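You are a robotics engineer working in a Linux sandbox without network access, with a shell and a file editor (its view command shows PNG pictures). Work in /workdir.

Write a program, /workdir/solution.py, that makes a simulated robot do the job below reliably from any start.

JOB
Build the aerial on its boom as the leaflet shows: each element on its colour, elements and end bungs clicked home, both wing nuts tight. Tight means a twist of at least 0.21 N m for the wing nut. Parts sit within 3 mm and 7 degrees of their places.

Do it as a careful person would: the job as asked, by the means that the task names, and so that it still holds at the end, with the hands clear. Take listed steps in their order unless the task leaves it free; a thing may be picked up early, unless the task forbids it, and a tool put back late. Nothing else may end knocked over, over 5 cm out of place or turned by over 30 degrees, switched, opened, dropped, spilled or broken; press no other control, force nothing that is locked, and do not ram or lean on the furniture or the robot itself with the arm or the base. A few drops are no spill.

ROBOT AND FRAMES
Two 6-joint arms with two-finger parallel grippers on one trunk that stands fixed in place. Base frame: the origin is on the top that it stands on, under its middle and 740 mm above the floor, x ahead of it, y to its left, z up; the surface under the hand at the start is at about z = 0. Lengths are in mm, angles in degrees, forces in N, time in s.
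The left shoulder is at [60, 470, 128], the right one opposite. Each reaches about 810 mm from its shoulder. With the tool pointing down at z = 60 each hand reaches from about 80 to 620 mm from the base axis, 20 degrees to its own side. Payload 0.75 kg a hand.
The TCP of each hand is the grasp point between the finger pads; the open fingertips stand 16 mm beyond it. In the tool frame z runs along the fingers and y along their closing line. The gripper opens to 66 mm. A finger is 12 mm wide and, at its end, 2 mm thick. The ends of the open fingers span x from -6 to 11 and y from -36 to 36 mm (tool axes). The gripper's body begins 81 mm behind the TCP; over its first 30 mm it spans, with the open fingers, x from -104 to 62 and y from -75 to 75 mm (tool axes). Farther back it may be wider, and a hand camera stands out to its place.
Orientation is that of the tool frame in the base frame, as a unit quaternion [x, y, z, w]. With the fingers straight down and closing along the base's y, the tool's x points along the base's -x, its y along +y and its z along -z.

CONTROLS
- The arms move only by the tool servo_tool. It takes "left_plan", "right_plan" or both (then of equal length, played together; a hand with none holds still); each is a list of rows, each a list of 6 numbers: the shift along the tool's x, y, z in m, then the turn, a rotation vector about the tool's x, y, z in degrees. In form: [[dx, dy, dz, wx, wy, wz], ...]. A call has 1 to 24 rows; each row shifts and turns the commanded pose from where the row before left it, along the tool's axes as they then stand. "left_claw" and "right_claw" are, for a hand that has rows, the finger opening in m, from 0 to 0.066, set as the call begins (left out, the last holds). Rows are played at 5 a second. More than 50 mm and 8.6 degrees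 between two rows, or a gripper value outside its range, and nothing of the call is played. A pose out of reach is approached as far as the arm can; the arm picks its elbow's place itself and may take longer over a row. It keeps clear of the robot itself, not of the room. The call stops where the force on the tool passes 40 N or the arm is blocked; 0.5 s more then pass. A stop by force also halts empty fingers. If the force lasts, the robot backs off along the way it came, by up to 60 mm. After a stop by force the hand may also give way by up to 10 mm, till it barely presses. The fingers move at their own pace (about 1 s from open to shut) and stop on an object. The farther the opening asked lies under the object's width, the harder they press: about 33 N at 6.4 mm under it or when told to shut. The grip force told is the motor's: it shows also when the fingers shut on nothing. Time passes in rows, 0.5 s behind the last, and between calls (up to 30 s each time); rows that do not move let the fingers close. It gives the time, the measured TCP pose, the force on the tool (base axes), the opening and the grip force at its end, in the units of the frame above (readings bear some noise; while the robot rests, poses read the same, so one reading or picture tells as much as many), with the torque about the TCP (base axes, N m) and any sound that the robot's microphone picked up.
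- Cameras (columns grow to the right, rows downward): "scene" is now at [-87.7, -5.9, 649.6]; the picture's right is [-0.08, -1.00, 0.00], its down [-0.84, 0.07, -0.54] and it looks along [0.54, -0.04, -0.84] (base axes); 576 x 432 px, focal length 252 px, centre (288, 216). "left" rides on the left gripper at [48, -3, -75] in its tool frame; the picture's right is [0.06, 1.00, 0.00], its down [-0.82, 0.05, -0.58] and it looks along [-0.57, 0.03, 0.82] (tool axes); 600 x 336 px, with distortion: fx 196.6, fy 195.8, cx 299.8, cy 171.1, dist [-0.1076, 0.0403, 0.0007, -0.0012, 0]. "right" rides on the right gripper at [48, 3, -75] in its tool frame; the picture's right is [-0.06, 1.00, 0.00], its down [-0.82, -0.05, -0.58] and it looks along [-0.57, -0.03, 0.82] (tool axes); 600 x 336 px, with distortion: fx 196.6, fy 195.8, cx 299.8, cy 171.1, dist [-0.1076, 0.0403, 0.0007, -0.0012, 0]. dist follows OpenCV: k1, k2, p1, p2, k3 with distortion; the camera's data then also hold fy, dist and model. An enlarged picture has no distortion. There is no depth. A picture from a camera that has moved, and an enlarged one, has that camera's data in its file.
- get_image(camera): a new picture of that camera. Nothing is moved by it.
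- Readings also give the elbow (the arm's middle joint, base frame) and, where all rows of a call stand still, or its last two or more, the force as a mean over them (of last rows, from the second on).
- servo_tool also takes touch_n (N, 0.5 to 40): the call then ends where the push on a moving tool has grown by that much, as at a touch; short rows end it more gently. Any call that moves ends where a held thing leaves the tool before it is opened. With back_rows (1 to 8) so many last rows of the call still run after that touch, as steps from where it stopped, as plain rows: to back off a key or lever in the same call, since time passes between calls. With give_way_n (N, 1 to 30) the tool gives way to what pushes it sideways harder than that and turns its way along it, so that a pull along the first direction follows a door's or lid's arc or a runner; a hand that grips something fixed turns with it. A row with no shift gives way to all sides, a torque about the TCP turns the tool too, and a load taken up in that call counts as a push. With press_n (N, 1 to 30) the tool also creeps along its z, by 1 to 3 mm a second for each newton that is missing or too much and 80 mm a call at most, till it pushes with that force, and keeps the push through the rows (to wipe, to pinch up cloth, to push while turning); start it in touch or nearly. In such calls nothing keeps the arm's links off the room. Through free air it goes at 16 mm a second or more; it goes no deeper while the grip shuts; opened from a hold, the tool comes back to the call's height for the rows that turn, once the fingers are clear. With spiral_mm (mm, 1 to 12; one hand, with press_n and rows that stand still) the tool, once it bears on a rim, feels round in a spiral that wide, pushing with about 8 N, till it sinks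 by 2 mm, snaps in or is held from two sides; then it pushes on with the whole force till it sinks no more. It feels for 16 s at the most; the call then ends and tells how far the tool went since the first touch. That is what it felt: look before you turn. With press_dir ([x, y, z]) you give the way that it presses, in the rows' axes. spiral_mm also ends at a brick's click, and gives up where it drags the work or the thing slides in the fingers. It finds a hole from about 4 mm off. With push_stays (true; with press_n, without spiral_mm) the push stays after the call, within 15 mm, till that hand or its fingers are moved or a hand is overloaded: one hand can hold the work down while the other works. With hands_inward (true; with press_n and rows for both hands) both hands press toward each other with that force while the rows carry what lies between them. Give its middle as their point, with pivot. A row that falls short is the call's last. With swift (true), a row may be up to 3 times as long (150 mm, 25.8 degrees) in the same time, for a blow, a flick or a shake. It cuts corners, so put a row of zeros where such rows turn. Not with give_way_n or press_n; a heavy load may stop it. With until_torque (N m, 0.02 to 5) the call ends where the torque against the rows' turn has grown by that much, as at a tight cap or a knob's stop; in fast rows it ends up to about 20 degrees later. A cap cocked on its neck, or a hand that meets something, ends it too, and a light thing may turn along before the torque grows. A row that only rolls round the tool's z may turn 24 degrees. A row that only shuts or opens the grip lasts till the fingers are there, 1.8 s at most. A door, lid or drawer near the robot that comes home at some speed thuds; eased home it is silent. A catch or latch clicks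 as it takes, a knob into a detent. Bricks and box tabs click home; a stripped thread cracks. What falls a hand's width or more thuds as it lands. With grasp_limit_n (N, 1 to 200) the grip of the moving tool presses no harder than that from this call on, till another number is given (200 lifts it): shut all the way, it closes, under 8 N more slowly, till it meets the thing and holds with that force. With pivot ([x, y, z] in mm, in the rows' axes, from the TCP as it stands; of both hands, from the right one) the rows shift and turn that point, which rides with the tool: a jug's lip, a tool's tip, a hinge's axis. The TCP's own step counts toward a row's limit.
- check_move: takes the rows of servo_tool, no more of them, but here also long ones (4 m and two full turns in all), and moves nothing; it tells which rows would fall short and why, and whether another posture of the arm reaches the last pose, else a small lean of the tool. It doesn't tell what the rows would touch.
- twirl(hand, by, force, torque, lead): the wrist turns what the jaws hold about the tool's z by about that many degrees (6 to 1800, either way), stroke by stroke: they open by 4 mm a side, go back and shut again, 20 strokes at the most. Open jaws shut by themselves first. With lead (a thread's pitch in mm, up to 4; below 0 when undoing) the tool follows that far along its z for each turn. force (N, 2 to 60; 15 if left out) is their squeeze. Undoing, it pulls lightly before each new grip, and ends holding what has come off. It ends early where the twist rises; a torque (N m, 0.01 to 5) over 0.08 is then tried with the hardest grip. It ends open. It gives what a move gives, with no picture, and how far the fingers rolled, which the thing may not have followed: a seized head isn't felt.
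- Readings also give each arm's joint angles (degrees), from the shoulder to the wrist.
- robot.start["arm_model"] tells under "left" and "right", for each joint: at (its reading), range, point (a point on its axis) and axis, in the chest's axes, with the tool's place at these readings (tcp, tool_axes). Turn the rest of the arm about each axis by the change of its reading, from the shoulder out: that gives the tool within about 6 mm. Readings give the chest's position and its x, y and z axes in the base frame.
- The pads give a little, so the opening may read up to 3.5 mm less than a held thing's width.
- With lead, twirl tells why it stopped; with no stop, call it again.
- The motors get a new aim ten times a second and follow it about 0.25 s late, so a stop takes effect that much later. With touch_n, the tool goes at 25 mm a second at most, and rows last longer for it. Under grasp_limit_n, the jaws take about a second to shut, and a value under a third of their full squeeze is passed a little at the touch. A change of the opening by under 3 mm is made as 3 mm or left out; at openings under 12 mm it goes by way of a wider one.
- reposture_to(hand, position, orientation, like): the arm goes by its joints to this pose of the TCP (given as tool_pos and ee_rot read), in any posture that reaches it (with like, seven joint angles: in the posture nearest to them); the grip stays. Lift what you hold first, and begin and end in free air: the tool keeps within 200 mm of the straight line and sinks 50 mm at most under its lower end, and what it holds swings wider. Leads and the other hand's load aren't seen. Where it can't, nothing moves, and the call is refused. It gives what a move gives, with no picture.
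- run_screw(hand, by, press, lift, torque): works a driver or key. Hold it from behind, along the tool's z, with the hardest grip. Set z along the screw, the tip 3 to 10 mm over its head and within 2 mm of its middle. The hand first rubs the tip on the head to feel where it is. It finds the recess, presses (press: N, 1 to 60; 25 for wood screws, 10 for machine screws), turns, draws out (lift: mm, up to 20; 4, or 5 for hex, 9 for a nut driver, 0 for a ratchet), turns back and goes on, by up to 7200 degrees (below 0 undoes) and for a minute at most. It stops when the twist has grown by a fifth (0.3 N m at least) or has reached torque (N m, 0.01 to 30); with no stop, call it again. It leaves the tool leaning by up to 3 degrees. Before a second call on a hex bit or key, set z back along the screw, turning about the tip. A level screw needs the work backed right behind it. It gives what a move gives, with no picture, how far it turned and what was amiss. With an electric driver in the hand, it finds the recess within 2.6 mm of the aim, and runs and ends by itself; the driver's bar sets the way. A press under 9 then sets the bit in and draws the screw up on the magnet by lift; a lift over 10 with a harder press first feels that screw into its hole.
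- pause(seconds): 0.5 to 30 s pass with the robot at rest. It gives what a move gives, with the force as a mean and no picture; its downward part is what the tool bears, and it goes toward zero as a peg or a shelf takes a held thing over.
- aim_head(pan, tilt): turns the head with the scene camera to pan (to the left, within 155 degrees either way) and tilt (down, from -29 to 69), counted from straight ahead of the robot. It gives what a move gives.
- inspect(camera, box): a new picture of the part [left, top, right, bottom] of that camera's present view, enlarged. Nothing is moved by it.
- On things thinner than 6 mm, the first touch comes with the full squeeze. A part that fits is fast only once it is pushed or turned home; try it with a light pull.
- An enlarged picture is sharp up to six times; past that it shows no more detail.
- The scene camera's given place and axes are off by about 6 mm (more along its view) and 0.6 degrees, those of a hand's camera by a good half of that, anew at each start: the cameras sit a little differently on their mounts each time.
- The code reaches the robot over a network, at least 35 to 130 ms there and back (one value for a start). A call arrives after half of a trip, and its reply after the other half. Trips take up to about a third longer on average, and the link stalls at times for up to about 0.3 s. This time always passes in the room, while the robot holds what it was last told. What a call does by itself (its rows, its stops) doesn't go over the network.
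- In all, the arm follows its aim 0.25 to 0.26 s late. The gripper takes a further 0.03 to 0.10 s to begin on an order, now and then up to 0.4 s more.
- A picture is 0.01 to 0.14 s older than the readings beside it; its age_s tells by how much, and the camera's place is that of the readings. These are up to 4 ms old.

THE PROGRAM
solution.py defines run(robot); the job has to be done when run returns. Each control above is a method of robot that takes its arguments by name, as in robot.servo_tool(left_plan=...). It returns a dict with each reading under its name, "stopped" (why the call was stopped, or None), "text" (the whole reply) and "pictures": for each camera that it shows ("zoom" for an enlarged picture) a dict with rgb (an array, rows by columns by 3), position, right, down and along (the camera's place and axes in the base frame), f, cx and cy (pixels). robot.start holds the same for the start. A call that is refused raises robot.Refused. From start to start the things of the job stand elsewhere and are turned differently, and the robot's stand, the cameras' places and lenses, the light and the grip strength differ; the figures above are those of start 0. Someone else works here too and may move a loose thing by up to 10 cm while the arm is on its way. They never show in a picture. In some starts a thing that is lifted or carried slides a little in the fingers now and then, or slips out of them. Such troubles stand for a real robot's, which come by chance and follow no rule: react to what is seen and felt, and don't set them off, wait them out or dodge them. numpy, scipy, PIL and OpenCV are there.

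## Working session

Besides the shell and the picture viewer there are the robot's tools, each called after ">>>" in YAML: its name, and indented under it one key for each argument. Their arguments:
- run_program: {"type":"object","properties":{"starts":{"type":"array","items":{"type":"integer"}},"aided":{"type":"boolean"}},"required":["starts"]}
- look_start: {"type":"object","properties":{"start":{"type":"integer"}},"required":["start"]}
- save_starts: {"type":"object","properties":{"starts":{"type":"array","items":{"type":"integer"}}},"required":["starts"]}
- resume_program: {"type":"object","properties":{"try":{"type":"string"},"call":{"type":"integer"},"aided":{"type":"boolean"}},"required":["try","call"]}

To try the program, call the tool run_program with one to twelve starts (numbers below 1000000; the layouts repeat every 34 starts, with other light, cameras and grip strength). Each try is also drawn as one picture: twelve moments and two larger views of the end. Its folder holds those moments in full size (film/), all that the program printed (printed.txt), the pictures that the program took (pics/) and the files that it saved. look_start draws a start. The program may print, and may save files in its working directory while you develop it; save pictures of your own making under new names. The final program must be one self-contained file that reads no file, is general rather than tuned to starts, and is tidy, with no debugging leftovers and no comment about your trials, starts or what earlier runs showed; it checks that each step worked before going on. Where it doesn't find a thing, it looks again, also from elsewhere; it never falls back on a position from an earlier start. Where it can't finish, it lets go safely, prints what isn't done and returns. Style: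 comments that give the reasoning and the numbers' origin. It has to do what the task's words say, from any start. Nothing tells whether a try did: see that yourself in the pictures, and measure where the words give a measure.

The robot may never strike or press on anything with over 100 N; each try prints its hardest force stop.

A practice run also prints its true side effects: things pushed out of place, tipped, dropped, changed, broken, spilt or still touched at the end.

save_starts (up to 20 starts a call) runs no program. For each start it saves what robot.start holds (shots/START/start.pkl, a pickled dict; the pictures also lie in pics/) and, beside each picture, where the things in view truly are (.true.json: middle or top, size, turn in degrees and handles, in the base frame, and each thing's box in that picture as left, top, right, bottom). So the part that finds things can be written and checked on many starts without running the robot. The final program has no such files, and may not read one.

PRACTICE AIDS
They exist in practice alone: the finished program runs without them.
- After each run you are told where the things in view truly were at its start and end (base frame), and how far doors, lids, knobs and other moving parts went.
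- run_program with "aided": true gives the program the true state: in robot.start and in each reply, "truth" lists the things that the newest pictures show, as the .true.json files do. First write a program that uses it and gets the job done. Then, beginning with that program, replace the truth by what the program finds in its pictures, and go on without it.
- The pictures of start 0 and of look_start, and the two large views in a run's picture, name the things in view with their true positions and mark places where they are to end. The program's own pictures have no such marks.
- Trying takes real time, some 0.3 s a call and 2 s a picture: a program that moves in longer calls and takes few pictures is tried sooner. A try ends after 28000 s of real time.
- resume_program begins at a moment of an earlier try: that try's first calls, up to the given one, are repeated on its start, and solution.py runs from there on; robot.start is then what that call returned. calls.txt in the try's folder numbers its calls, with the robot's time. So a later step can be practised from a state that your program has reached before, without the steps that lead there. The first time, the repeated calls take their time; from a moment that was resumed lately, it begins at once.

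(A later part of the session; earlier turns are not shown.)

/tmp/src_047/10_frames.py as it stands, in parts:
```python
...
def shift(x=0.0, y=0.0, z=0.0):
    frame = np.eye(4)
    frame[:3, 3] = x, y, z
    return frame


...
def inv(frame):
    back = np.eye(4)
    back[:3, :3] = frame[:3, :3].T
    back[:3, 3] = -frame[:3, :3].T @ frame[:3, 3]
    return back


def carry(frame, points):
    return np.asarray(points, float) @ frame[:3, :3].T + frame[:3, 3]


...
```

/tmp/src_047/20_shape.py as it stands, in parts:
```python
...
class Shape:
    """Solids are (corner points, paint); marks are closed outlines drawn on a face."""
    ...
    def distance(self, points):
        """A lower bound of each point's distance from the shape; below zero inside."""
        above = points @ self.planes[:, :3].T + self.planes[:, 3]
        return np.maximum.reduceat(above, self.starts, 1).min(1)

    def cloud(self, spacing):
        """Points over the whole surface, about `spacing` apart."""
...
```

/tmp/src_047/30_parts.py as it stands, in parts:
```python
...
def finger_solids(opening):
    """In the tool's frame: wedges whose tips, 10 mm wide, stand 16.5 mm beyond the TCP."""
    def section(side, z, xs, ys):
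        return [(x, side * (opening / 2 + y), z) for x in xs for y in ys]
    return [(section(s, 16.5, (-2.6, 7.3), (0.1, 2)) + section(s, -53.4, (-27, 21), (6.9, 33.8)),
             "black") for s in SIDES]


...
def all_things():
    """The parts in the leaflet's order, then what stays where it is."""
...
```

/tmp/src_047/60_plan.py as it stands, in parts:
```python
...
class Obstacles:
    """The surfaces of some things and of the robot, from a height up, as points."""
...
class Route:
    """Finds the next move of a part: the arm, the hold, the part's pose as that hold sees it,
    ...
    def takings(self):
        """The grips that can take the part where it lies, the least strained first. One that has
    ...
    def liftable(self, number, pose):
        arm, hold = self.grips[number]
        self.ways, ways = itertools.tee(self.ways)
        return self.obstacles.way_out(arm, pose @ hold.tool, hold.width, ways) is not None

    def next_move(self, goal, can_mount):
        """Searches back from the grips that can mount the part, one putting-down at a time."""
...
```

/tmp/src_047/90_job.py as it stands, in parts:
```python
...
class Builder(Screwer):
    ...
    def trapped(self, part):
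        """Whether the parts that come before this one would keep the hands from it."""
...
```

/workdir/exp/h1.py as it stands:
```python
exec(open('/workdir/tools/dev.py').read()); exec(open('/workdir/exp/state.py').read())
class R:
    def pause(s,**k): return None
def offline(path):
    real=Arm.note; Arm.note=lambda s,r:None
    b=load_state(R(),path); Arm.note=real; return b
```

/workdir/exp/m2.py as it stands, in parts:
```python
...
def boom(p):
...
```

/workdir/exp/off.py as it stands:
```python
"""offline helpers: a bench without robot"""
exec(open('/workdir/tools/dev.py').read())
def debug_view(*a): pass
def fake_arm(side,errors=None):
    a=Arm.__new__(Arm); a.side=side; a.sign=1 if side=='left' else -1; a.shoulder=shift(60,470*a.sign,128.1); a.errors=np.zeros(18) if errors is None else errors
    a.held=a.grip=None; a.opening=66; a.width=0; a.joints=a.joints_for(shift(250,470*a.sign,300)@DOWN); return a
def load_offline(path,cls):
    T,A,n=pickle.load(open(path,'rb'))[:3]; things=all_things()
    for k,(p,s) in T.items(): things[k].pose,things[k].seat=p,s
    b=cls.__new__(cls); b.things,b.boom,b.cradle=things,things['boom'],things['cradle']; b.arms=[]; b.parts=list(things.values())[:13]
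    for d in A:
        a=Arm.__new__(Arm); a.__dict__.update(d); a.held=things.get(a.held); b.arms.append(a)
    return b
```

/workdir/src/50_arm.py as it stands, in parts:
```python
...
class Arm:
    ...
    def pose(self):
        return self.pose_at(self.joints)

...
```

>>> resume_program:
  try: "047_start53"
  call: 1269
  aided: true

```text
start 53: the program ran to its end; ended at 2754 s after 250 calls; force stops 0; side effects: none; picture: runs/050_start53/film.png
truly, at the start (base frame, mm): loop dipole middle [464.0, 400.0, 9.0], turned 64.0 degrees; brass matching block middle [253.0, -204.0, 9.0], turned 33.0 degrees; orange rain cover middle [307.0, 139.0, 11.0], turned -49.0 degrees; three-rod reflector middle [291.0, 240.0, 42.0], turned 87.0 degrees; red element middle [376.0, -643.0, 9.0], turned 6.0 degrees; yellow element middle [382.0, -389.0, 9.0], turned 64.0 degrees; green element middle [332.0, -478.0, 9.0], turned -98.0 degrees; blue element middle [531.0, -588.0, 9.0], turned -165.0 degrees; white element middle [205.0, -473.0, 9.0], turned 15.0 degrees; wing nut middle [437.0, -275.0, 7.0], turned -111.0 degrees; wing nut middle [120.0, -277.0, 7.0], turned -94.0 degrees; black end bung middle [315.0, 29.0, 12.0], turned -74.0 degrees; black end bung middle [259.0, -69.0, 12.0], turned -64.0 degrees; aerial boom middle [378.0, -110.0, 56.0], turned -90.0 degrees; leaflet middle [623.0, -141.0, 133.0], turned -100.0 degrees
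truly, at the end (base frame, mm): loop dipole middle [378.0, -47.0, 45.0], turned 90.0 degrees; brass matching block middle [379.0, -47.0, 57.0], turned -91.0 degrees; orange rain cover middle [379.0, -48.0, 60.0], turned 0.0 degrees; three-rod reflector middle [378.0, 53.0, 78.0], turned -90.0 degrees; red element middle [378.0, -114.0, 48.0], turned 90.0 degrees; yellow element middle [378.0, -161.0, 48.0], turned 90.0 degrees; green element middle [378.0, -208.0, 48.0], turned -90.0 degrees; blue element middle [378.0, -255.0, 48.0], turned 89.0 degrees; white element middle [377.0, -302.0, 48.0], turned 89.0 degrees; wing nut middle [378.0, -46.0, 80.0], turned 104.0 degrees; wing nut middle [378.0, 69.0, 57.0], turned -141.0 degrees; black end bung middle [378.0, 128.0, 37.0], turned 180.0 degrees; black end bung middle [377.0, -357.0, 37.0], turned 0.0 degrees
1.53    1.21   53.36] yaw 14 [0. 0.]
  stroke 159.0 False [-1.23 -0.27  0.  ] [-1.14  0.43  0.84  0.16 -0.14 -0.35]
[v15]  nut [0.69] [-182.96    0.78   52.81] yaw 16 [0.01 0.  ]
  stroke 159.0 False [-0.83 -0.22  0.  ] [-1.26  0.58 -0.99  0.16  0.47 -0.08]
[v16]  nut [0.7] [-182.34    1.41   52.25] yaw 18 [0. 0.]
  stroke 160.0 False [-1.45 -0.05  0.  ] [-1.27  0.24 -0.51 -0.02  0.2  -0.15]
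[v17]  nut [0.7] [-182.59    1.65   52.55] yaw 18 [0. 0.]
  stroke 160.0 False [-1.67  0.07 -0.  ] [-1.19  0.18  0.58 -0.42 -0.57 -0.25]
[v18]  nut [0.69] [-182.91    0.94   51.82] yaw 16 [0. 0.]
  stroke 160.0 False [-0.97  0.13 -0.  ] [-1.68 -0.07  0.55 -0.1  -0.15 -0.37]
[v19]  nut [0.71] [-182.79    0.89   51.46] yaw 16 [0. 0.]
  stroke 160.0 False [-0.92  0.21 -0.  ] [-1.97 -0.04  0.51  0.04 -0.12 -0.49]
[v20]  nut [0.71] [-182.28    1.42   51.1 ] yaw 18 [0. 0.]
  stroke 160.0 False [-1.45  0.4  -0.  ] [-0.29  0.82 -0.84 -0.06  0.03 -0.19]
[v21]  nut [0.72] [-183.03    1.74   50.71] yaw 19 [0.   0.01]
  stroke 160.0 False [-1.76  0.43 -0.  ] [-0.98 -0.06  1.5  -0.    0.25 -0.34]
[v22]  nut [0.69] [-183.33    1.03   50.65] yaw 15 [0. 0.]
  stroke 159.0 False [-1.06  0.41 -0.  ] [-1.15 -1.18  2.18  0.33  0.11 -0.74]
[v23]  nut [0.74] [-182.05    0.42   50.36] yaw 18 [0.   0.01]
  stroke 93.0 True [-0.44  0.64 -0.  ] [-1.48 -1.36  1.55 -0.15  0.12 -0.51]
[v24]  nut [0.68] [-184.39    0.82   50.42] yaw -92 [0. 0.]
   squeezed 12.2 [-0.92  0.16 -0.81 -0.2  -0.18  0.18] [-2.09  1.59  1.65]
   twist -30 0.03 12.0 [-1.2   0.09  1.61] [-0.19 -0.24 -0.81 -0.19 -0.2   0.02]
   twist -20 0.13 11.7 [-3.07  1.42  2.53] [-1.86 -0.12 -0.36 -0.23 -0.16  0.62]
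   twist -12 0.16 12.0 [-2.15  0.73  2.92] [-2.08 -0.08 -0.25 -0.28 -0.27  0.98]
   twist -6 0.17 12.0 [-2.8   0.73  2.91] [-1.65  0.06 -0.02 -0.39 -0.05  1.26]
   twist 0 0.18 12.2 [-2.22  1.16  2.94] [-0.9  -0.06  0.01 -0.24  0.12  1.19]
   twist 6 0.25 12.4 [-1.25 -0.35  1.69] [-0.74  0.1   0.   -0.45 -0.24  1.63]
   twist 12 0.27 12.7 [-1.82  1.03  2.15] [-0.33  0.33 -0.15 -0.37 -0.05  1.63]
   twist 18 0.29 12.7 [-1.06 -0.16  1.93] [-0.19  0.34 -0.15 -0.24 -0.28  2.01]
   twist 24 0.34 12.7 [-2.31  1.35  2.31] [ 0.09  0.2  -0.28 -0.   -0.05  2.05]
   twist 30 0.39 12.9 [-1.11  0.15  1.81] [ 0.26  0.27 -0.29 -0.31  0.03  2.39]
   twist 36 0.4 12.9 [-0.96 -0.2   2.69] [ 0.5   0.34 -0.19 -0.2   0.18  2.63]
[v25]  nut [0.68] [-182.86   -1.05   50.1 ] yaw 39 [-0.  0.]
STATE 1519 wall 2301 cpu 23 sim 2754
The aerial is built.
```

```bash
cd /workdir && sed -n 200,342p src/80_fit.py
```

```text
            self.slide_boom(way @ self.boom.pose[:3, 0])
            place = shift(*way) @ place
            print('  centred', way, gap(place @ inv(grip), arm.pose), arm.force) #DBG
        # From here the stud guides the part, so the hand goes straight down from where it is.
        tool = place @ inv(grip)
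        while self.short_of(arm, place) > 4 and arm.force[2] < 15:
            arm.move(raised(tool, max(0, self.short_of(arm, place) - 14)), 3.0)
            print('  down', gap(tool, arm.pose), arm.force) #DBG
        arm.relieve()
        arm.push(tool, -4 * Z)
        print('  push', gap(tool, arm.pose), arm.force) #DBG
        down = self.short_of(arm, place) < 3
        ease(arm)
        return down

    def boom_hold(self, arm, busy, things):
        """A hold on the boom from above, well away from the other hand's work at x = `busy`."""
        obstacles = Obstacles([thing for thing in things if thing not in (self.boom, self.cradle)])
        choice = [hold for x in (120, 150, 95, 30, 0, 180, -30)
                  for hold in holds((-np.sign(busy) * x, 0, 33), Y, -Z, 15, leans=(15, -15))]
        for hold in sorted(choice, key=lambda hold: hold.use == "free"):
            tool = self.boom.pose @ hold.tool
            if leeway(arm.joints_for(tool)) > 8 and obstacles.can_take(arm, tool, hold, 6):
                return hold
        return None

    def hold_boom(self, arm, busy):
        hold = self.boom_hold(arm, busy, [thing for thing in self.things.values()
                                          if thing is not self.other(arm).held])
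        if hold is None:
            raise Trouble("the %s hand can't get at the boom" % arm.side)
        self.travel(arm, self.boom.pose @ hold.tool @ shift(z=-30), opening=15 + PLAY)
        # A bare stretch of the boom tells nothing of its slide, so none is searched for.
        tool = self.see_boom(arm, carry(hold.tool, FINGERTIPS) + 12 * Z, 0) @ hold.tool
        arm.move(tool, 8.0)
        arm.settle(tool, 0.5, 1.5)
        arm.open_to(0)
        if not 10 < arm.opening < 18:
            raise Trouble("the %s hand missed the boom" % arm.side)

    def release_boom(self, arm, taken_at):
        self.slide_boom(gap(taken_at, arm.pose)[:3] @ self.boom.pose[:3, 0])
        arm.open_to(15 + PLAY)
        arm.move(arm.pose @ shift(z=-LOOK_BACK), 10.0)

    def centre_boom(self):
        """Slides the boom back if it has come within 3 mm of either end of its play."""
        if np.linalg.norm(self.way_to_middle(40)) < 6:
            return
        for arm, busy in itertools.product(self.arms, SIDES):
            if self.boom_hold(arm, busy, self.things.values()):
                self.call_on(arm)
                self.hold_boom(arm, busy)
                taken_at = arm.pose
                arm.move(shift(*self.way_to_middle(40)) @ taken_at, 2.0)
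                print('  centred', self.way_to_middle(40), gap(taken_at, arm.pose), arm.force) #DBG
                self.release_boom(arm, taken_at)
                return self.park(arm)

    def plug_in(self, arm, seat, _):
        """The helper holds the boom against the push. Steps of 3 mm keep the joints moving one
        way, which steers the spigot to 0.6 mm. It is 10 mm long and rubs for the last 9."""
        helper, inward = self.other(arm), self.boom.pose[:3, :3] @ seat[:3, 2]
        end = np.array([np.sign(seat[0, 3]) * BOOM_END, 0, BOOM_AXIS])
        self.hold_boom(helper, end[0])
        arm.note(helper.reply)
        for reach, backs in ((12, (25, 22, 19)), (0, (16, 13, 10.5, 8))):
            tool = self.see_boom(arm, end, reach) @ seat @ inv(arm.grip)
            for back in backs:
                arm.move(shift(*-back * inward) @ tool, 4.0)
                print('  in', back, gap(shift(*-back * inward) @ tool, arm.pose)[:3], arm.force) #DBG
        helper.note(arm.reply)
        brace = helper.pose
        for force in range(4, 32, 3):
            back = gap(arm.pose, tool)[:3] @ inward
            short = back + gap(brace, helper.pose)[:3] @ inward
            # From 28 N on the grips slip, so a spigot that bears on the rim is given up before.
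            on_rim = short > 7.5 and -arm.force @ inward > 21
            if arm.clicked or arm.reply["stopped"] or on_rim or short < -3:
                break
            strain({arm: arm.aim_for(shift(*-back * inward) @ tool, force * inward),
                    helper: helper.aim_for(brace, -force * inward - 2 * Z)})
            print('  push', force, gap(tool, arm.pose), gap(brace, helper.pose), arm.force, helper.force, arm.clicked) #DBG
        ease(arm, helper)
        arm.relieve()
        if not arm.clicked:
            arm.move(shift(*-20 * inward) @ arm.pose, 4.0)
        helper.note(arm.reply)
        self.release_boom(helper, brace)
        arm.note(helper.reply)
        return arm.clicked

    def mount(self, arm):
        part = arm.held
        fitting = (self.slip_on if part.on_stud else
                   self.plug_in if part.home.tip is None else self.clip_on)
        arm.clicked = False
        for attempt in range(len(PECKS)):
            seat = self.approach(arm)
            if fitting(arm, seat, attempt):
                self.let_go(arm, 30)
                return self.check_seat(arm, part, seat)
            self.lift_off(arm)
        raise Trouble("the %s does not go home" % part.name)

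    def lift_off(self, arm):
        """Draws the held part straight up off any peg or stud."""
        arm.relieve()
        part, pose = arm.held, inv(self.boom.pose) @ arm.pose @ arm.grip
        if part.home.tip is not None and abs(pose[1, 3]) < 30 and pose[2, 3] < part.home.tip + 5:
            arm.move(raised(arm.pose, part.home.tip + 10 - pose[2, 3]), 4.0)

    def check_seat(self, arm, part, seat):
        """Sees the part and the boom from the same place, so that the arm's errors drop out.

        What has clicked is home, and a wing nut sits askew till it is turned. Any other part is
        either round its stud or, to be beside it, 15 mm away at least. Depth is what the camera
        tells worst, and no part can sit too low, so only a part that sits high is off."""
        part.seat = seat
        self.slide_boom(0)
        point = np.array([np.clip(seat[0, 3], -BOOM_END, BOOM_END), 0, BOOM_TOP])
        for _ in range(2):
            place = self.see_boom(arm, point, 4, needed=False) @ seat
            if arm.clicked or "nut" in part.name:
                return
            fit = self.see_seated(arm, part, place)
            miss = gap(place, fit.pose)
            if (fit.support > SEEN and np.hypot(*miss[:2]) < 7 and -8 < miss[2] < 3
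                    and np.linalg.norm(miss[3:]) < 7):
                return
            arm.move(arm.pose @ shift(z=-30), 10.0)
        part.lose()
        if fit.support > SEEN:
            self.take_back(arm, part, fit.pose)
        raise Trouble("the %s is not in its place" % part.name)

    def take_back(self, arm, part, pose):
        """Takes a part again, in the grip that has just let it go."""
        tool = pose @ inv(arm.grip)
        arm.move(tool, 6.0)
        arm.settle(tool, 0.8, 1.0)
        arm.open_to(0)
        arm.held, part.pose = part, pose
```

```bash
cd /workdir && grep -n "MOVE\|Trying\|Stopped\|STATE" runs/047_start37/printed.txt | cut -c1-170 | head -80; cat tools/dev.py; cat exp/p2.py; cat tools/pl.sh
```

```text
23:STATE 84 wall 406 cpu 60 sim 208
25:MOVE 93 block right 0 mount [ 453. -162.    8.] [200. -50.]
32:STATE 111 wall 448 cpu 63 sim 253
34:MOVE 120 first bung right 11 move [ 276. -139.   12.] [ 260. -128.]
41:STATE 141 wall 497 cpu 69 sim 309
43:MOVE 150 first bung right 0 mount [ 263. -138.    8.] mount
69:STATE 198 wall 591 cpu 75 sim 409
71:MOVE 208 reflector left 0 mount [353. 260.  42.] [440. 234.]
78:STATE 226 wall 648 cpu 85 sim 470
80:MOVE 234 second bung left 10 move [261. 129.  12.] [260.  88.]
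87:STATE 253 wall 692 cpu 91 sim 518
89:MOVE 262 second bung left 5 mount [260.  99.  10.] mount
115:STATE 302 wall 778 cpu 98 sim 606
117:MOVE 311 red element right 11 move [ 303. -492.    9.] [ 320. -470.]
124:STATE 329 wall 827 cpu 104 sim 656
126:MOVE 338 red element right 0 mount [ 318. -472.   13.] mount
140:STATE 371 wall 899 cpu 111 sim 731
142:MOVE 380 yellow element right 10 move [ 285. -316.    9.] [ 260. -320.]
149:STATE 396 wall 961 cpu 124 sim 785
151:MOVE 404 yellow element right 0 mount [ 259. -318.   12.] mount
165:STATE 432 wall 1033 cpu 133 sim 851
167:MOVE 441 green element right 24 free [ 416. -240.    9.] [ 470. -218.]
174:STATE 463 wall 1092 cpu 141 sim 915
176:MOVE 472 green element right 10 move [ 472. -230.    9.] [ 500. -290.]
183:STATE 492 wall 1155 cpu 150 sim 973
185:MOVE 501 green element right 0 mount [ 502. -291.   13.] mount
196:STATE 525 wall 1237 cpu 165 sim 1038
198:MOVE 534 blue element right 10 move [ 606. -402.    9.] [ 500. -350.]
205:STATE 557 wall 1306 cpu 173 sim 1099
207:MOVE 566 blue element right 0 mount [ 500. -353.   14.] mount
219:STATE 598 wall 1383 cpu 186 sim 1176
221:MOVE 606 white element right 11 move [ 360. -582.    9.] [ 350. -500.]
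228:STATE 624 wall 1433 cpu 192 sim 1223
230:MOVE 633 white element right 0 mount [ 351. -498.   14.] mount
242:STATE 659 wall 1506 cpu 202 sim 1284
244:MOVE 667 dipole left 0 mount [414. 386.   9.] mount
263:STATE 702 wall 1606 cpu 216 sim 1360
266:MOVE 712 block left 0 mount [201. -51.   6.] mount
284:STATE 746 wall 1701 cpu 231 sim 1445
287:MOVE 756 cover right 0 mount [  46. -234.   11.] [200. -50.]
289:Trying again: the cover is not where it was
290:STATE 763 wall 1736 cpu 238 sim 1477
294:MOVE 773 cover right 0 mount [ 106. -262.   11.] [200. -50.]
301:STATE 790 wall 1780 cpu 247 sim 1522
304:MOVE 800 cover left 0 mount [200. -51.  10.] mount
321:STATE 833 wall 1867 cpu 260 sim 1601
324:MOVE 843 reflector left 0 mount [439. 249.  41.] mount
343:STATE 878 wall 1983 cpu 277 sim 1685
347:MOVE 889 first nut right 11 move [113. -96.   7.] [140. -80.]
354:STATE 908 wall 2045 cpu 286 sim 1748
358:MOVE 920 first nut left 0 mount [140. -82.   9.] mount
412:STATE 1196 wall 2644 cpu 313 sim 2292
416:Trying again: no hand can get at the second nut
417:STATE 1214 wall 2671 cpu 319 sim 2324
421:Trying again: no hand can get at the second nut
422:STATE 1232 wall 2714 cpu 327 sim 2356
426:Trying again: no hand can get at the second nut
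427:STATE 1250 wall 2749 cpu 333 sim 2388
431:Trying again: no hand can get at the second nut
432:STATE 1268 wall 2781 cpu 340 sim 2420
436:Trying again: no hand can get at the second nut
437:Stopped: debug limit
438:STATE 1288 wall 2819 cpu 347 sim 2459
import glob, pickle, json, time, sys
for f in sorted(glob.glob('/workdir/src/*.py')): exec(compile(open(f).read(),f,'exec'))
np.set_printoptions(precision=2, suppress=True, linewidth=200)
from PIL import Image
def overlay(view,items,k=1):
    im=cv2.resize(view.rgb,None,fx=k,fy=k,interpolation=cv2.INTER_CUBIC).copy()
    for n,(shape,pose) in enumerate(items):
        o=Outline(view,shape,pose,spacing=3/k,limit=3000)
        for u in o.pixels:
            x,y=np.round((u+.5)*k-.5).astype(int); im[y,x]=[(0,255,0),(255,0,255),(0,255,255),(255,255,0)][n%4]
    return im
def sheet(ims,cols,out,labels=None):
    w=max(i.shape[1] for i in ims); h=max(i.shape[0] for i in ims); rows=(len(ims)+cols-1)//cols
    s=np.zeros((h*rows,w*cols,3),np.uint8)
    for k,i in enumerate(ims):
        y,x=h*(k//cols),w*(k%cols); s[y:y+i.shape[0],x:x+i.shape[1]]=i
        if labels: cv2.putText(s,labels[k],(x+3,y+14),cv2.FONT_HERSHEY_SIMPLEX,.45,(255,255,0),1)
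    Image.fromarray(s).save(out)
def loadpic(path):
    d=json.load(open(path.replace('.png','.json'))); d['rgb']=np.array(Image.open(path).convert('RGB')); return d
def tool_of(r,h):
    T=shift(*r[h+'_tool_pos']); T[:3,:3]=Rotation.from_quat(r[h+'_ee_rot']).as_matrix(); return T
def fit_shape(make,par,free,data,iters=4,reach=5):
    """data: list of [view,pose,prior,spread]; fits the free parameters with the poses."""
    for it in range(iters):
        shape=make(par); N=np.eye(len(free))*1/1.0**2; g=np.zeros(len(free)); sup=[]
        dV=[]
        for k in free:
            q=dict(par); q[k]+=1e-3; dV.append((make(q).corners-shape.corners)/1e-3)
        for d in data:
            view,pose,prior,spread=d
            pose,s,_=refine([view],shape,pose,pose,spread,(reach,3)); d[1]=pose; sup.append(s)
            o=Outline(view,shape,pose,spacing=2,limit=3000); off,w=o.edges_near(reach,1.0)
            wd=reach/2 if it<iters-2 else 1.2
            fits=w*np.exp(-.5*(off/wd)**2); pk=np.arange(len(o)),fits.argmax(1); r=off[pk]; w=fits[pk]/20
            cols=[]
            def col(P,e): return ((view.project(P)-o.pixels)*o.normals).sum(1)/e
            for j in range(6): cols.append(col(carry(nudge(pose,np.eye(6)[j]*1e-3),o.points),1e-3))
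            for D in dV:
                a,b=D[shape.ends[o.edge]].transpose(1,0,2); cols.append(col(carry(pose,o.points+1e-3*(a+o.share[:,None]*(b-a))),1e-3))
            J=np.array(cols).T; A=(J.T*w)@J; bb=(J.T*w)@r; A[:6,:6]+=np.diag(1/np.square(spread))
            K=np.linalg.solve(A[:6,:6],A[:6,6:]); N+=A[6:,6:]-A[6:,:6]@K; g+=bb[6:]-K.T@bb[:6]
        st=np.linalg.solve(N,g)
        for k,s in zip(free,st): par[k]+=s
    print({k:(round(float(par[k]),2),round(float(s),2)) for k,s in zip(free,np.sqrt(np.diag(np.linalg.inv(N))))},np.array(sup))
    return make(par)
def load_view(f):
    d=pickle.load(open(f,'rb')); v=View.__new__(View); v.rgb=cv2.imdecode(d['rgb'],1); v.size=np.array(v.rgb.shape[1::-1]); v.focal,v.centre,v.frame=d['focal'],d['centre'],d['frame']
    v.blockers=[(Shape([(s,'') for s in sol]),p,m) for sol,p,m in d['blockers']]; v.slopes={}; v.masks=None; v.label=d['label']; v.pose=d['pose']; return v
def views_of(pattern,word):
    return [load_view(f) for f in sorted(glob.glob(pattern)) if word in pickle.load(open(f,'rb'))['label']]
"""dry run of the job's planning on surveyed layouts"""
exec(open('/workdir/exp/off.py').read())
import io,contextlib
def dry(st,verbose=True):
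    P=pickle.load(open(f'/workdir/exp/sv{st}.pkl','rb')); b=Builder.__new__(Builder); b.things=all_things(); b.arms=[fake_arm(s) for s in('left','right')]
    b.parts=[t for t in b.things.values() if t.home]; b.boom,b.cradle=b.things['boom'],b.things['cradle']
    for k,p in P.items(): b.things[k].pose=p
    out=[]; T=time.time(); n=0
    for part in b.parts:
        if part.pose is None: part.seat=part.home.seats[0]; b.slide_boom(0); continue
        for it in range(12):
            t=time.time()
            try: moved,m=b.choose(part)
            except Trouble as e: pickle.dump({k:(t.pose,t.seat) for k,t in b.things.items()},open('/tmp/fail%d_%s.pkl'%(st,part.name.replace(' ','_')),'wb')); out.append('FAIL %s'%e); part.seat=part.home.seats[0]; b.slide_boom(0); break
            n+=1; arm=m.arm; note=''
            moved.pose=m.taken; tool=m.taken@m.hold.tool; arm.opening=66; arm.joints=arm.joints_for(shift(250,470*arm.sign,300)@DOWN)
            if b.way_to(arm,tool@shift(z=-LOOK_BACK),opening=0) is None:
                arm.opening=m.hold.width+PLAY
                if b.way_to(arm,tool@shift(z=-LOOK_BACK)) is None: note+='!noway'
            ob=b.obstacles(moved); w=ob.way_out(arm,tool,m.hold.width,ob.ways_out(moved,m.hold.use!='drag')); arm.held,arm.grip,arm.opening=moved,inv(m.hold.tool),m.hold.width
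            if leeway(arm.joints_for(w[-1]@tool))<-4: note+='!liftreach'
            arm.joints=arm.joints_for(w[-1]@tool)
            if m.put is None:
                seat=b.seat_for(arm,part,arm.grip,b.things.values()); goal=b.stations(part,seat,arm.grip)[0]
            else: goal=raised(m.put,45)@inv(arm.grip)
            if '!lift' not in note and b.way_to(arm,goal) is None: note+='!nocarry'
            arm.held=None
            out.append('%s:%s%d%s%s%s%s'%(moved.name.replace('first ','1').replace('second ','2')[:3],arm.side[0],[h is m.hold for h in moved.kind.holds].index(True),'f'*(m.hold.use=='free'),'~'*bool(np.hypot(*(w[-1]@tool-tool)[:2,3])>1 or w[-1][0,0]<.99)+'D'*(m.hold.use=='drag'),'*' if m.put is None else '>(%d,%d)'%tuple(m.put[:2,3]),note)+('[%.0fs]'%(time.time()-t) if time.time()-t>8 else ''))
            if m.put is None: part.seat=seat; b.slide_boom(0); break
            moved.pose=m.put
        else: out.append('LOOP'); part.seat=part.home.seats[0]; b.slide_boom(0)
    print(st,n,'moves %.0fs'%(time.time()-T),' '.join(out),flush=True)
if __name__=='__main__':
    for st in map(int,sys.argv[1:]): dry(st)
#!/bin/bash
cd /workdir; export OMP_NUM_THREADS=1 OPENBLAS_NUM_THREADS=1
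(python3 exp/p2.py 0 1 2 3 4 5 6 7 8 9 > /tmp/o1.txt 2>&1 &  python3 exp/p2.py 10 11 12 13 14 15 16 17 18 19 > /tmp/o2.txt 2>&1; wait); cat /tmp/o1.txt /tmp/o2.txt
```

```bash
cd /workdir && cat > /tmp/a37.py <<'E'
exec(open('/workdir/exp/h1.py').read())
for n in (84,111,198,302,1196):
    b=offline('/workdir/runs/047_start37/state%d.pkl'%n)
    nut=b.things['second nut']
    print(n,'nut',nut.middle,nut.pose[:3,2],nut.pose[:3,0],'boom',b.boom.pose[:3,3],'cradle',b.cradle.pose[:3,3])
    t=time.time(); tr=b.trapped(nut); print(' trapped',tr,time.time()-t)
    if tr:
        try: p,m=b.next_move(nut,nut); print(p.name,m.hold.use,m.put[:2,3])
        except Trouble as e: print(e)
    things=[t for t in b.things.values() if t is not nut]
    for margin in (5,2,1):
        r=Route(b.arms,nut,Obstacles(things),margin)
        print('  margin',margin,[(r.grips[k][0].side[0],k%len(nut.kind.holds),r.grips[k][1].use,r.liftable(k,p)) for k,p in r.takings()])
E
python3 /tmp/a37.py; grep -n "second nut" runs/047_start37/printed.txt | head; grep -o "wing nut middle[^;]*" runs/047_start37/*.txt | head
```

```text
84 nut [342.12 -35.05   6.8 ] [ 0.98 -0.21  0.  ] [0.21 0.98 0.  ] boom [365.54 -61.04   0.  ] cradle [365.54 -61.04   0.  ]
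 trapped True 0.2136523723602295
no hand can get at the second nut
  margin 5 []
  margin 2 []
  margin 1 [('l', 57, 'drag', True), ('r', 57, 'drag', True), ('r', 50, 'drag', True), ('l', 50, 'drag', True), ('l', 52, 'drag', True), ('r', 52, 'drag', True), ('l', 25, 'free', True), ('r', 25, 'free', True), ('r', 43, 'free', True), ('l', 22, 'free', True), ('r', 40, 'free', True), ('r', 22, 'free', True), ('l', 43, 'free', True), ('l', 40, 'free', True)]
111 nut [342.12 -35.05   6.8 ] [ 0.98 -0.21  0.  ] [0.21 0.98 0.  ] boom [365.54 -61.04   0.  ] cradle [365.54 -61.04   0.  ]
 trapped True 0.22065138816833496
no hand can get at the second nut
  margin 5 []
  margin 2 []
  margin 1 [('l', 57, 'drag', True), ('r', 57, 'drag', True), ('r', 50, 'drag', True), ('l', 50, 'drag', True), ('l', 52, 'drag', True), ('r', 52, 'drag', True), ('l', 25, 'free', True), ('r', 25, 'free', True), ('r', 43, 'free', True), ('l', 22, 'free', True), ('r', 40, 'free', True), ('r', 22, 'free', True), ('l', 43, 'free', True), ('l', 40, 'free', True)]
198 nut [342.12 -35.05   6.8 ] [ 0.98 -0.21  0.  ] [0.21 0.98 0.  ] boom [365.55 -61.83   0.  ] cradle [365.54 -61.04   0.  ]
 trapped True 0.20967411994934082
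no hand can get at the second nut
  margin 5 []
  margin 2 []
  margin 1 [('l', 57, 'drag', True), ('r', 57, 'drag', True), ('r', 50, 'drag', True), ('l', 50, 'drag', True), ('l', 52, 'drag', True), ('r', 52, 'drag', True), ('l', 25, 'free', True), ('r', 25, 'free', True), ('r', 43, 'free', True), ('l', 22, 'free', True), ('r', 40, 'free', True), ('r', 22, 'free', True), ('l', 43, 'free', True), ('l', 40, 'free', True)]
302 nut [342.12 -35.05   6.8 ] [ 0.98 -0.21  0.  ] [0.21 0.98 0.  ] boom [365.54 -60.82   0.  ] cradle [365.54 -61.04   0.  ]
 trapped True 0.22313642501831055
no hand can get at the second nut
  margin 5 []
  margin 2 []
  margin 1 [('l', 57, 'drag', True), ('r', 57, 'drag', True), ('r', 50, 'drag', True), ('l', 50, 'drag', True), ('l', 52, 'drag', True), ('r', 52, 'drag', True), ('l', 25, 'free', True), ('r', 25, 'free', True), ('r', 43, 'free', True), ('l', 22, 'free', True), ('r', 40, 'free', True), ('r', 22, 'free', True), ('l', 43, 'free', True), ('l', 40, 'free', True)]
1196 nut [342.12 -35.05   6.8 ] [ 0.98 -0.21  0.  ] [0.21 0.98 0.  ] boom [365.56 -63.97   0.  ] cradle [365.54 -61.04   0.  ]
 trapped False 0.0028955936431884766
  margin 5 []
  margin 2 []
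  margin 1 []
20:[v20]  search second nut [339. -33.] 0.71 0.53
415:[v241]  spot second nut 0.85 [-0.69 -0.34  2.43  0.62  0.05  0.92]
416:Trying again: no hand can get at the second nut
420:[v244]  spot second nut 0.85 [-0.18 -0.09  0.66  0.69  0.01  0.2 ]
421:Trying again: no hand can get at the second nut
425:[v247]  spot second nut 0.85 [ 0.31  0.06 -0.05 -0.3   0.2  -0.06]
426:Trying again: no hand can get at the second nut
430:[v250]  spot second nut 0.85 [-0.22 -0.02  0.16  0.02  0.21 -0.01]
431:Trying again: no hand can get at the second nut
435:[v253]  spot second nut 0.86 [ 0.13 -0.04  0.03 -0.2   0.2  -0.05]
```

```bash
cd /workdir && ls runs/047_start37 | grep -v "^v[0-9]\|^state" ; sed -n 410,425p runs/047_start37/printed.txt | cut -c1-200; sed -n 1,60p runs/047_start41/printed.txt | cut -c1-200
```

```text
calls.txt
film
film.png
log.txt
pics
printed.txt
solution.py
   twist 7.0 0.41 11.4 [-1.33  0.41  0.92] [ 0.25 -0.5   5.92 -0.25  0.01  0.34]
[v238]  nut [np.float64(0.66)] [-71.79  -0.6   72.37] yaw -24 [0. 0.]
STATE 1196 wall 2644 cpu 313 sim 2292
[v239]  slide 0.55 [ 0.07  0.12  0.1   0.02 -0.   -0.03] 2.9
[v240]  on stud reflector 0.55 [-0.61  1.3  -0.85  0.07  0.45  0.1 ]
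[v241]  spot second nut 0.85 [-0.69 -0.34  2.43  0.62  0.05  0.92]
Trying again: no hand can get at the second nut
STATE 1214 wall 2671 cpu 319 sim 2324
[v242]  slide 0.55 [ 0.02  0.51  0.15  0.01 -0.01 -0.01] 2.9
[v243]  on stud reflector 0.56 [-0.34  1.36 -1.15  0.08  0.39  0.09]
[v244]  spot second nut 0.85 [-0.18 -0.09  0.66  0.69  0.01  0.2 ]
Trying again: no hand can get at the second nut
STATE 1232 wall 2714 cpu 327 sim 2356
[v245]  slide 0.55 [ 0.07  0.08  0.09  0.02 -0.   -0.02] 2.9
[v246]  on stud reflector 0.55 [-0.61  1.31 -0.79  0.09  0.36  0.08]
[v247]  spot second nut 0.85 [ 0.31  0.06 -0.05 -0.3   0.2  -0.06]
[v1]stand 0.6828098986537956 [0.   0.   0.24 0.14 0.11 0.  ]
[v2]leaflet 0.93 0.57 [642.23  55.91] [ 2.23  7.91 -0.36 -0.04 -0.04  1.87]
[v3]  search reflector [397. 190.] 0.19 0.13
[v4]  search reflector [112. 245.] 0.63 0.62
[v5]  search dipole [397. 190.] 0.65 0.65
[v6]  search red element [ 371. -325.] 0.66 0.63
[v7]  search yellow element [261. -49.] 0.19 0.19
[v8]  search yellow element [453. -93.] 0.81 0.78
[v9]  search green element [ 274. -235.] 0.66 0.66
[v10]  search blue element [ 205. -359.] 0.72 0.72
[v11]  search white element [ 481. -227.] 0.76 0.76
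[v12]  search cover [ 110. -116.] 0.91 0.89
[v13]  search block [261. -49.] 0.89 0.88
[v14]  search first bung [214. 220.] 0.81 0.81
[v15]  search second bung [164.  -8.] 0.88 0.88
[v16]  search first nut [  88. -222.] 0.62 0.59
[v17]  search second nut [ 185. -426.] 0.7 0.7
[v18][v19][v20][v21][v22][v23][v24]calib left [-1.32 -0.2   0.08  2.87  2.66 -0.88 15.97  0.94  0.7   0.58  0.01 -0.01  1.62 -0.    0.37  0.11 -0.04 -0.01] [array([-0.3,  0.6, -0.4,  0.2, -0.2,  0.2])
[v25][v26][v27][v28][v29][v30][v31]calib right [-0.59 -0.74  0.2   1.09  1.71 -0.79  8.85  1.97  2.38 -0.14  0.82 -0.01  1.68 -0.17  0.34  0.01 -0.4  -0.01] [array([ 0.8,  0.9,  0.2, -0.2,  0.9, -0.2]
STATE 80 wall 408 cpu 61 sim 207
[v32]  slide 0.83 [ 0.09  0.13 -0.04 -0.   -0.    0.  ] 0.0
MOVE 89 block right 0 mount [261. -50.   8.] [170.  70.]
[v33]  spot block 0.91 [-0.56 -0.59  0.25 -0.02  0.04 -0.08]
[v34]  spot block 0.87 [-0.16 -0.02  0.7  -0.03  0.14 -0.15]
  closed 24.8 26 [ 0.37  0.35 -0.18  0.06 -0.08  0.16]
[v35]  grip block 0.9 [ 0.04  0.02 -0.47 -0.16 -0.75 -0.03] 24.8
[v36]  grip block 0.9 [ 0.01  0.07  0.01 -0.01 -0.25 -0.06] 24.8
[v37]  spot block 0.92 [-0.7   0.41  1.58  0.06 -0.19 -0.06]
STATE 110 wall 452 cpu 65 sim 254
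[v38]  slide 0.83 [ 0.1   0.   -0.04  0.   -0.    0.  ] 0.0
MOVE 119 second nut right 39 free [ 185. -431.    7.] [ 161. -290.]
[v39]  spot second nut 0.73 [0.15 0.36 1.33 0.63 0.5  0.26]
[v40]  spot second nut 0.79 [ 0.22  0.09  1.26 -2.63 -1.07  0.2 ]
  closed 11.6 8.2 [ 3.19 -0.91  2.36 -0.27 -0.59 -0.19]
Trying again: the fingers missed the second nut
STATE 134 wall 486 cpu 70 sim 294
[v41]  slide 0.83 [ 0.09  0.13 -0.04 -0.   -0.    0.  ] 0.0
  gone second nut
[v42]  search second nut [ 174. -419.] 0.56 0.55
MOVE 143 first bung right 10 move [213. 220.  12.] [272.  70.]
[v43]  spot first bung 0.9 [-0.6   0.69  1.87 -0.04  0.29 -0.02]
[v44]  spot first bung 0.8 [-0.27 -0.15 -0.09  0.22  0.25  0.04]
  closed 15.8 17 [-0.25  0.48 -0.55  0.34  0.03  0.18]
[v45]  grip first bung 0.83 [-0.17  0.02 -0.93 -0.06  0.15 -0.05] 15.8
[v46]  grip first bung 0.87 [ 0.43  0.02 -0.55  0.01  0.72  0.1 ] 15.8
[v47]  spot first bung 0.9 [-1.02 -1.44  1.04  0.2   0.24  0.15]
STATE 165 wall 534 cpu 77 sim 345
[v48]  slide 0.83 [ 0.09  0.13 -0.04 -0.   -0.    0.  ] 0.0
MOVE 174 first bung right 0 mount [259.  69.  10.] mount
[v49]  spot first bung 0.88 [-0.4   0.17 -0.17 -0.01 -0.11 -0.16]
[v50]  spot first bung 0.88 [ 0.26 -0.03  0.17  0.07  0.01 -0.02]
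  closed 15.8 17 [ 0.12 -0.09  0.68 -0.02 -0.06 -0.1 ]
[v51]  grip first bung 0.88 [-0.11 -0.02  1.3  -0.03 -1.36  0.03] 15.8
[v52]  grip first bung 0.86 [ 0.25  0.05 -0.85 -0.04  0.13  0.08] 15.8
  aerial 0.89 [ 0.    0.   -0.26] [0.05 0.   0.14]
[v53]  boom 0.87 [ 0.    0.01 -0.3 ] [0.08 0.   0.15]
  aerial 0.74 [1.31 0.21 0.96] [ 0.06  0.02 -0.07]
[v54]  boom 0.74 [1.47 0.21 1.14] [ 0.09  0.02 -0.06]
  in 25 [-0.76 -1.91 -1.02] [ 0.1 -0.1  0. ]
  in 22 [-1.2   0.63 -0.42] [-2.6 -2.4 -1.1]
```

```bash
cd /workdir && cat > /tmp/selfc.py <<'E'
exec(open('/workdir/tools/dev.py').read())
T=all_things()
def clearance(kind,h,op,cloud):
    f=Shape(finger_solids(op))
    return min(f.distance(carry(inv(h.tool@shift(z=-b)),cloud)).min() for b in (0,4,8,15))
for n in ('first nut','first bung','red element','block','cover','dipole','reflector'):
    k=T[n].kind; cloud=k.shape.cloud(1.0); print(n)
    for i,h in enumerate(k.holds):
        c=[clearance(k,h,h.width+p,cloud) for p in (14,11,8,0.5)]
        if n=='first nut' and i<28 or n=='first nut' and i>45 or c[0]<5.5: print('  ',i,h.use,h.width,np.round(h.tool[:3,2],2),np.round(c,1))
E
python3 /tmp/selfc.py
```

```text
first nut
   0 mount 13.6 [ 0.  0. -1.] [6.5 5.2 3.8 0.4]
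   1 free 13.6 [-0.31  0.   -0.95] [6.5 5.2 3.8 0.4]
   2 free 13.6 [ 0.31  0.   -0.95] [6.5 5.2 3.8 0.4]
   3 free 13.6 [-0.53  0.   -0.85] [6.5 5.2 3.8 0.4]
   4 free 13.6 [ 0.53  0.   -0.85] [6.5 5.2 3.8 0.4]
   5 mount 13.6 [ 0.  0. -1.] [6.5 5.2 3.8 0.4]
   6 free 13.6 [-0.31  0.   -0.95] [6.5 5.2 3.8 0.4]
   7 free 13.6 [ 0.31  0.   -0.95] [6.5 5.2 3.8 0.4]
   8 free 13.6 [-0.53  0.   -0.85] [6.5 5.2 3.8 0.4]
   9 free 13.6 [ 0.53  0.   -0.85] [6.5 5.2 3.8 0.4]
   10 move 8.2 [-0.37 -0.66 -0.66] [2.8 2.5 1.9 0.2]
   11 move 8.2 [-0.37 -0.66 -0.66] [2.8 2.7 1.9 0.2]
   12 move 8.2 [ 0. -1.  0.] [1.8 1.9 1.3 0.2]
   13 free 8.2 [-0.15 -0.95 -0.27] [3.3 2.9 2.3 0.2]
   14 free 8.2 [ 0.15 -0.95  0.27] [ 0.2 -0.5 -0.8 -2.3]
   15 free 8.2 [-0.26 -0.85 -0.46] [3.4 2.9 2.4 0.2]
   16 free 8.2 [ 0.26 -0.85  0.46] [-1.7 -1.9 -2.8 -3.1]
   17 move 8.2 [ 0. -1.  0.] [ 1.7  0.9  0.6 -0.8]
   18 free 8.2 [-0.15 -0.95 -0.27] [3.1 3.  2.5 0.2]
   19 free 8.2 [ 0.15 -0.95  0.27] [-0.6 -1.3 -2.  -2.6]
   20 free 8.2 [-0.26 -0.85 -0.46] [3.6 3.3 2.7 0.2]
   21 free 8.2 [ 0.26 -0.85  0.46] [-2.4 -2.6 -3.1 -3.3]
   22 free 8.2 [ 0.   -0.87  0.49] [-1.4 -2.  -2.4 -2.5]
   23 free 8.2 [-0.13 -0.96  0.23] [ 0.1 -0.2 -0.8 -1.8]
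   24 free 8.2 [ 0.13 -0.69  0.71] [-2.3 -2.5 -2.8 -3.2]
   25 free 8.2 [ 0.   -0.87  0.49] [-1.9 -2.3 -2.6 -2.7]
   26 free 8.2 [-0.13 -0.96  0.23] [-0.1 -1.1 -1.4 -2.2]
   27 free 8.2 [ 0.13 -0.69  0.71] [-2.4 -2.6 -2.9 -3.3]
   28 move 8.2 [ 0.37 -0.66 -0.66] [3.  2.3 1.8 0.2]
   29 move 8.2 [ 0.37 -0.66 -0.66] [3.  2.3 1.8 0.2]
   30 move 8.2 [ 0. -1.  0.] [1.8 1.9 1.4 0.1]
   31 free 8.2 [ 0.15 -0.95 -0.27] [3.3 2.9 2.3 0.2]
   32 free 8.2 [-0.15 -0.95  0.27] [ 0.2 -0.3 -1.1 -2.2]
   33 free 8.2 [ 0.26 -0.85 -0.46] [3.5 2.8 2.7 0.2]
   34 free 8.2 [-0.26 -0.85  0.46] [-1.7 -1.9 -2.8 -3.2]
   35 move 8.2 [ 0. -1.  0.] [ 1.6  0.9  0.4 -0.8]
   36 free 8.2 [ 0.15 -0.95 -0.27] [3.1 2.9 2.5 0.2]
   37 free 8.2 [-0.15 -0.95  0.27] [-0.6 -1.3 -1.9 -2.9]
   38 free 8.2 [ 0.26 -0.85 -0.46] [3.6 3.2 2.7 0.2]
   39 free 8.2 [-0.26 -0.85  0.46] [-2.4 -2.6 -3.1 -3.3]
   40 free 8.2 [ 0.   -0.87  0.49] [-1.4 -1.8 -2.4 -2.5]
   41 free 8.2 [ 0.13 -0.96  0.23] [ 0.1 -0.2 -0.7 -1.8]
   42 free 8.2 [-0.13 -0.69  0.71] [-2.3 -2.4 -2.8 -3.3]
   43 free 8.2 [ 0.   -0.87  0.49] [-1.9 -2.3 -2.6 -2.8]
   44 free 8.2 [ 0.13 -0.96  0.23] [-0.5 -1.1 -1.7 -2. ]
   45 free 8.2 [-0.13 -0.69  0.71] [-2.4 -2.6 -2.9 -3.4]
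   46 drag 33 [ 0. -1.  0.] [6.5 5.2 3.8 0.3]
   47 drag 33 [ 0.   -0.94 -0.34] [6.5 5.1 3.8 0.4]
   48 drag 33 [ 0.   -0.94  0.34] [6.5 5.2 3.8 0.3]
   49 drag 33 [ 0.   -0.82 -0.57] [6.6 5.1 3.8 0.3]
   50 drag 33 [ 0.   -0.82  0.57] [6.5 5.2 3.8 0.3]
   51 drag 33 [ 0.   -0.67 -0.74] [6.6 5.1 3.8 0.3]
   52 drag 33 [ 0.   -0.67  0.74] [6.5 5.1 3.8 0.3]
   53 drag 33 [ 0. -1.  0.] [6.5 5.2 3.8 0.3]
   54 drag 33 [ 0.   -0.94 -0.34] [6.5 5.1 3.8 0.4]
   55 drag 33 [ 0.   -0.94  0.34] [6.5 5.2 3.8 0.3]
   56 drag 33 [ 0.   -0.82 -0.57] [6.6 5.1 3.8 0.3]
   57 drag 33 [ 0.   -0.82  0.57] [6.5 5.2 3.8 0.3]
   58 drag 33 [ 0.   -0.67 -0.74] [6.6 5.1 3.8 0.3]
   59 drag 33 [ 0.   -0.67  0.74] [6.5 5.1 3.8 0.3]
first bung
red element
   10 move 22 [-0.71  0.   -0.71] [3.5 3.5 3.5 0.3]
   11 move 22 [-0.71  0.   -0.71] [1.8 1.8 1.8 0.3]
   12 move 22 [-1.  0.  0.] [4.  4.  3.7 0.3]
   14 free 22 [-0.95  0.   -0.31] [1.1 1.1 1.1 0.3]
   16 free 22 [-0.85  0.   -0.53] [-1.7 -1.7 -1.7 -1.7]
   17 move 22 [-1.  0.  0.] [3.1 3.1 3.1 0.3]
   18 free 22 [-0.95  0.    0.31] [5.5 5.1 3.7 0.3]
   19 free 22 [-0.95  0.   -0.31] [-0.2 -0.2 -0.2 -0.2]
   21 free 22 [-0.85  0.   -0.53] [-2.9 -2.9 -2.9 -3. ]
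   22 move 22 [-0.71  0.    0.71] [3.3 3.3 3.3 0.3]
   23 move 22 [-0.71  0.    0.71] [3.8 3.8 3.7 0.3]
   29 free 6 [-0.94  0.34  0.  ] [3.7 3.7 3.7 0.4]
   33 free 6 [-0.94 -0.34  0.  ] [3.7 3.7 3.7 0.4]
block
cover
dipole
   0 mount 44 [ 0.  0. -1.] [3.7 3.7 3.7 0.4]
   1 free 44 [-0.31  0.   -0.95] [0. 0. 0. 0.]
   2 free 44 [ 0.31  0.   -0.95] [1.5 1.5 1.5 0.3]
   3 mount 44 [ 0.  0. -1.] [3.7 3.7 3.7 0.4]
   4 free 44 [-0.31  0.   -0.95] [1.5 1.5 1.5 0.3]
   5 free 44 [ 0.31  0.   -0.95] [0. 0. 0. 0.]
reflector
```

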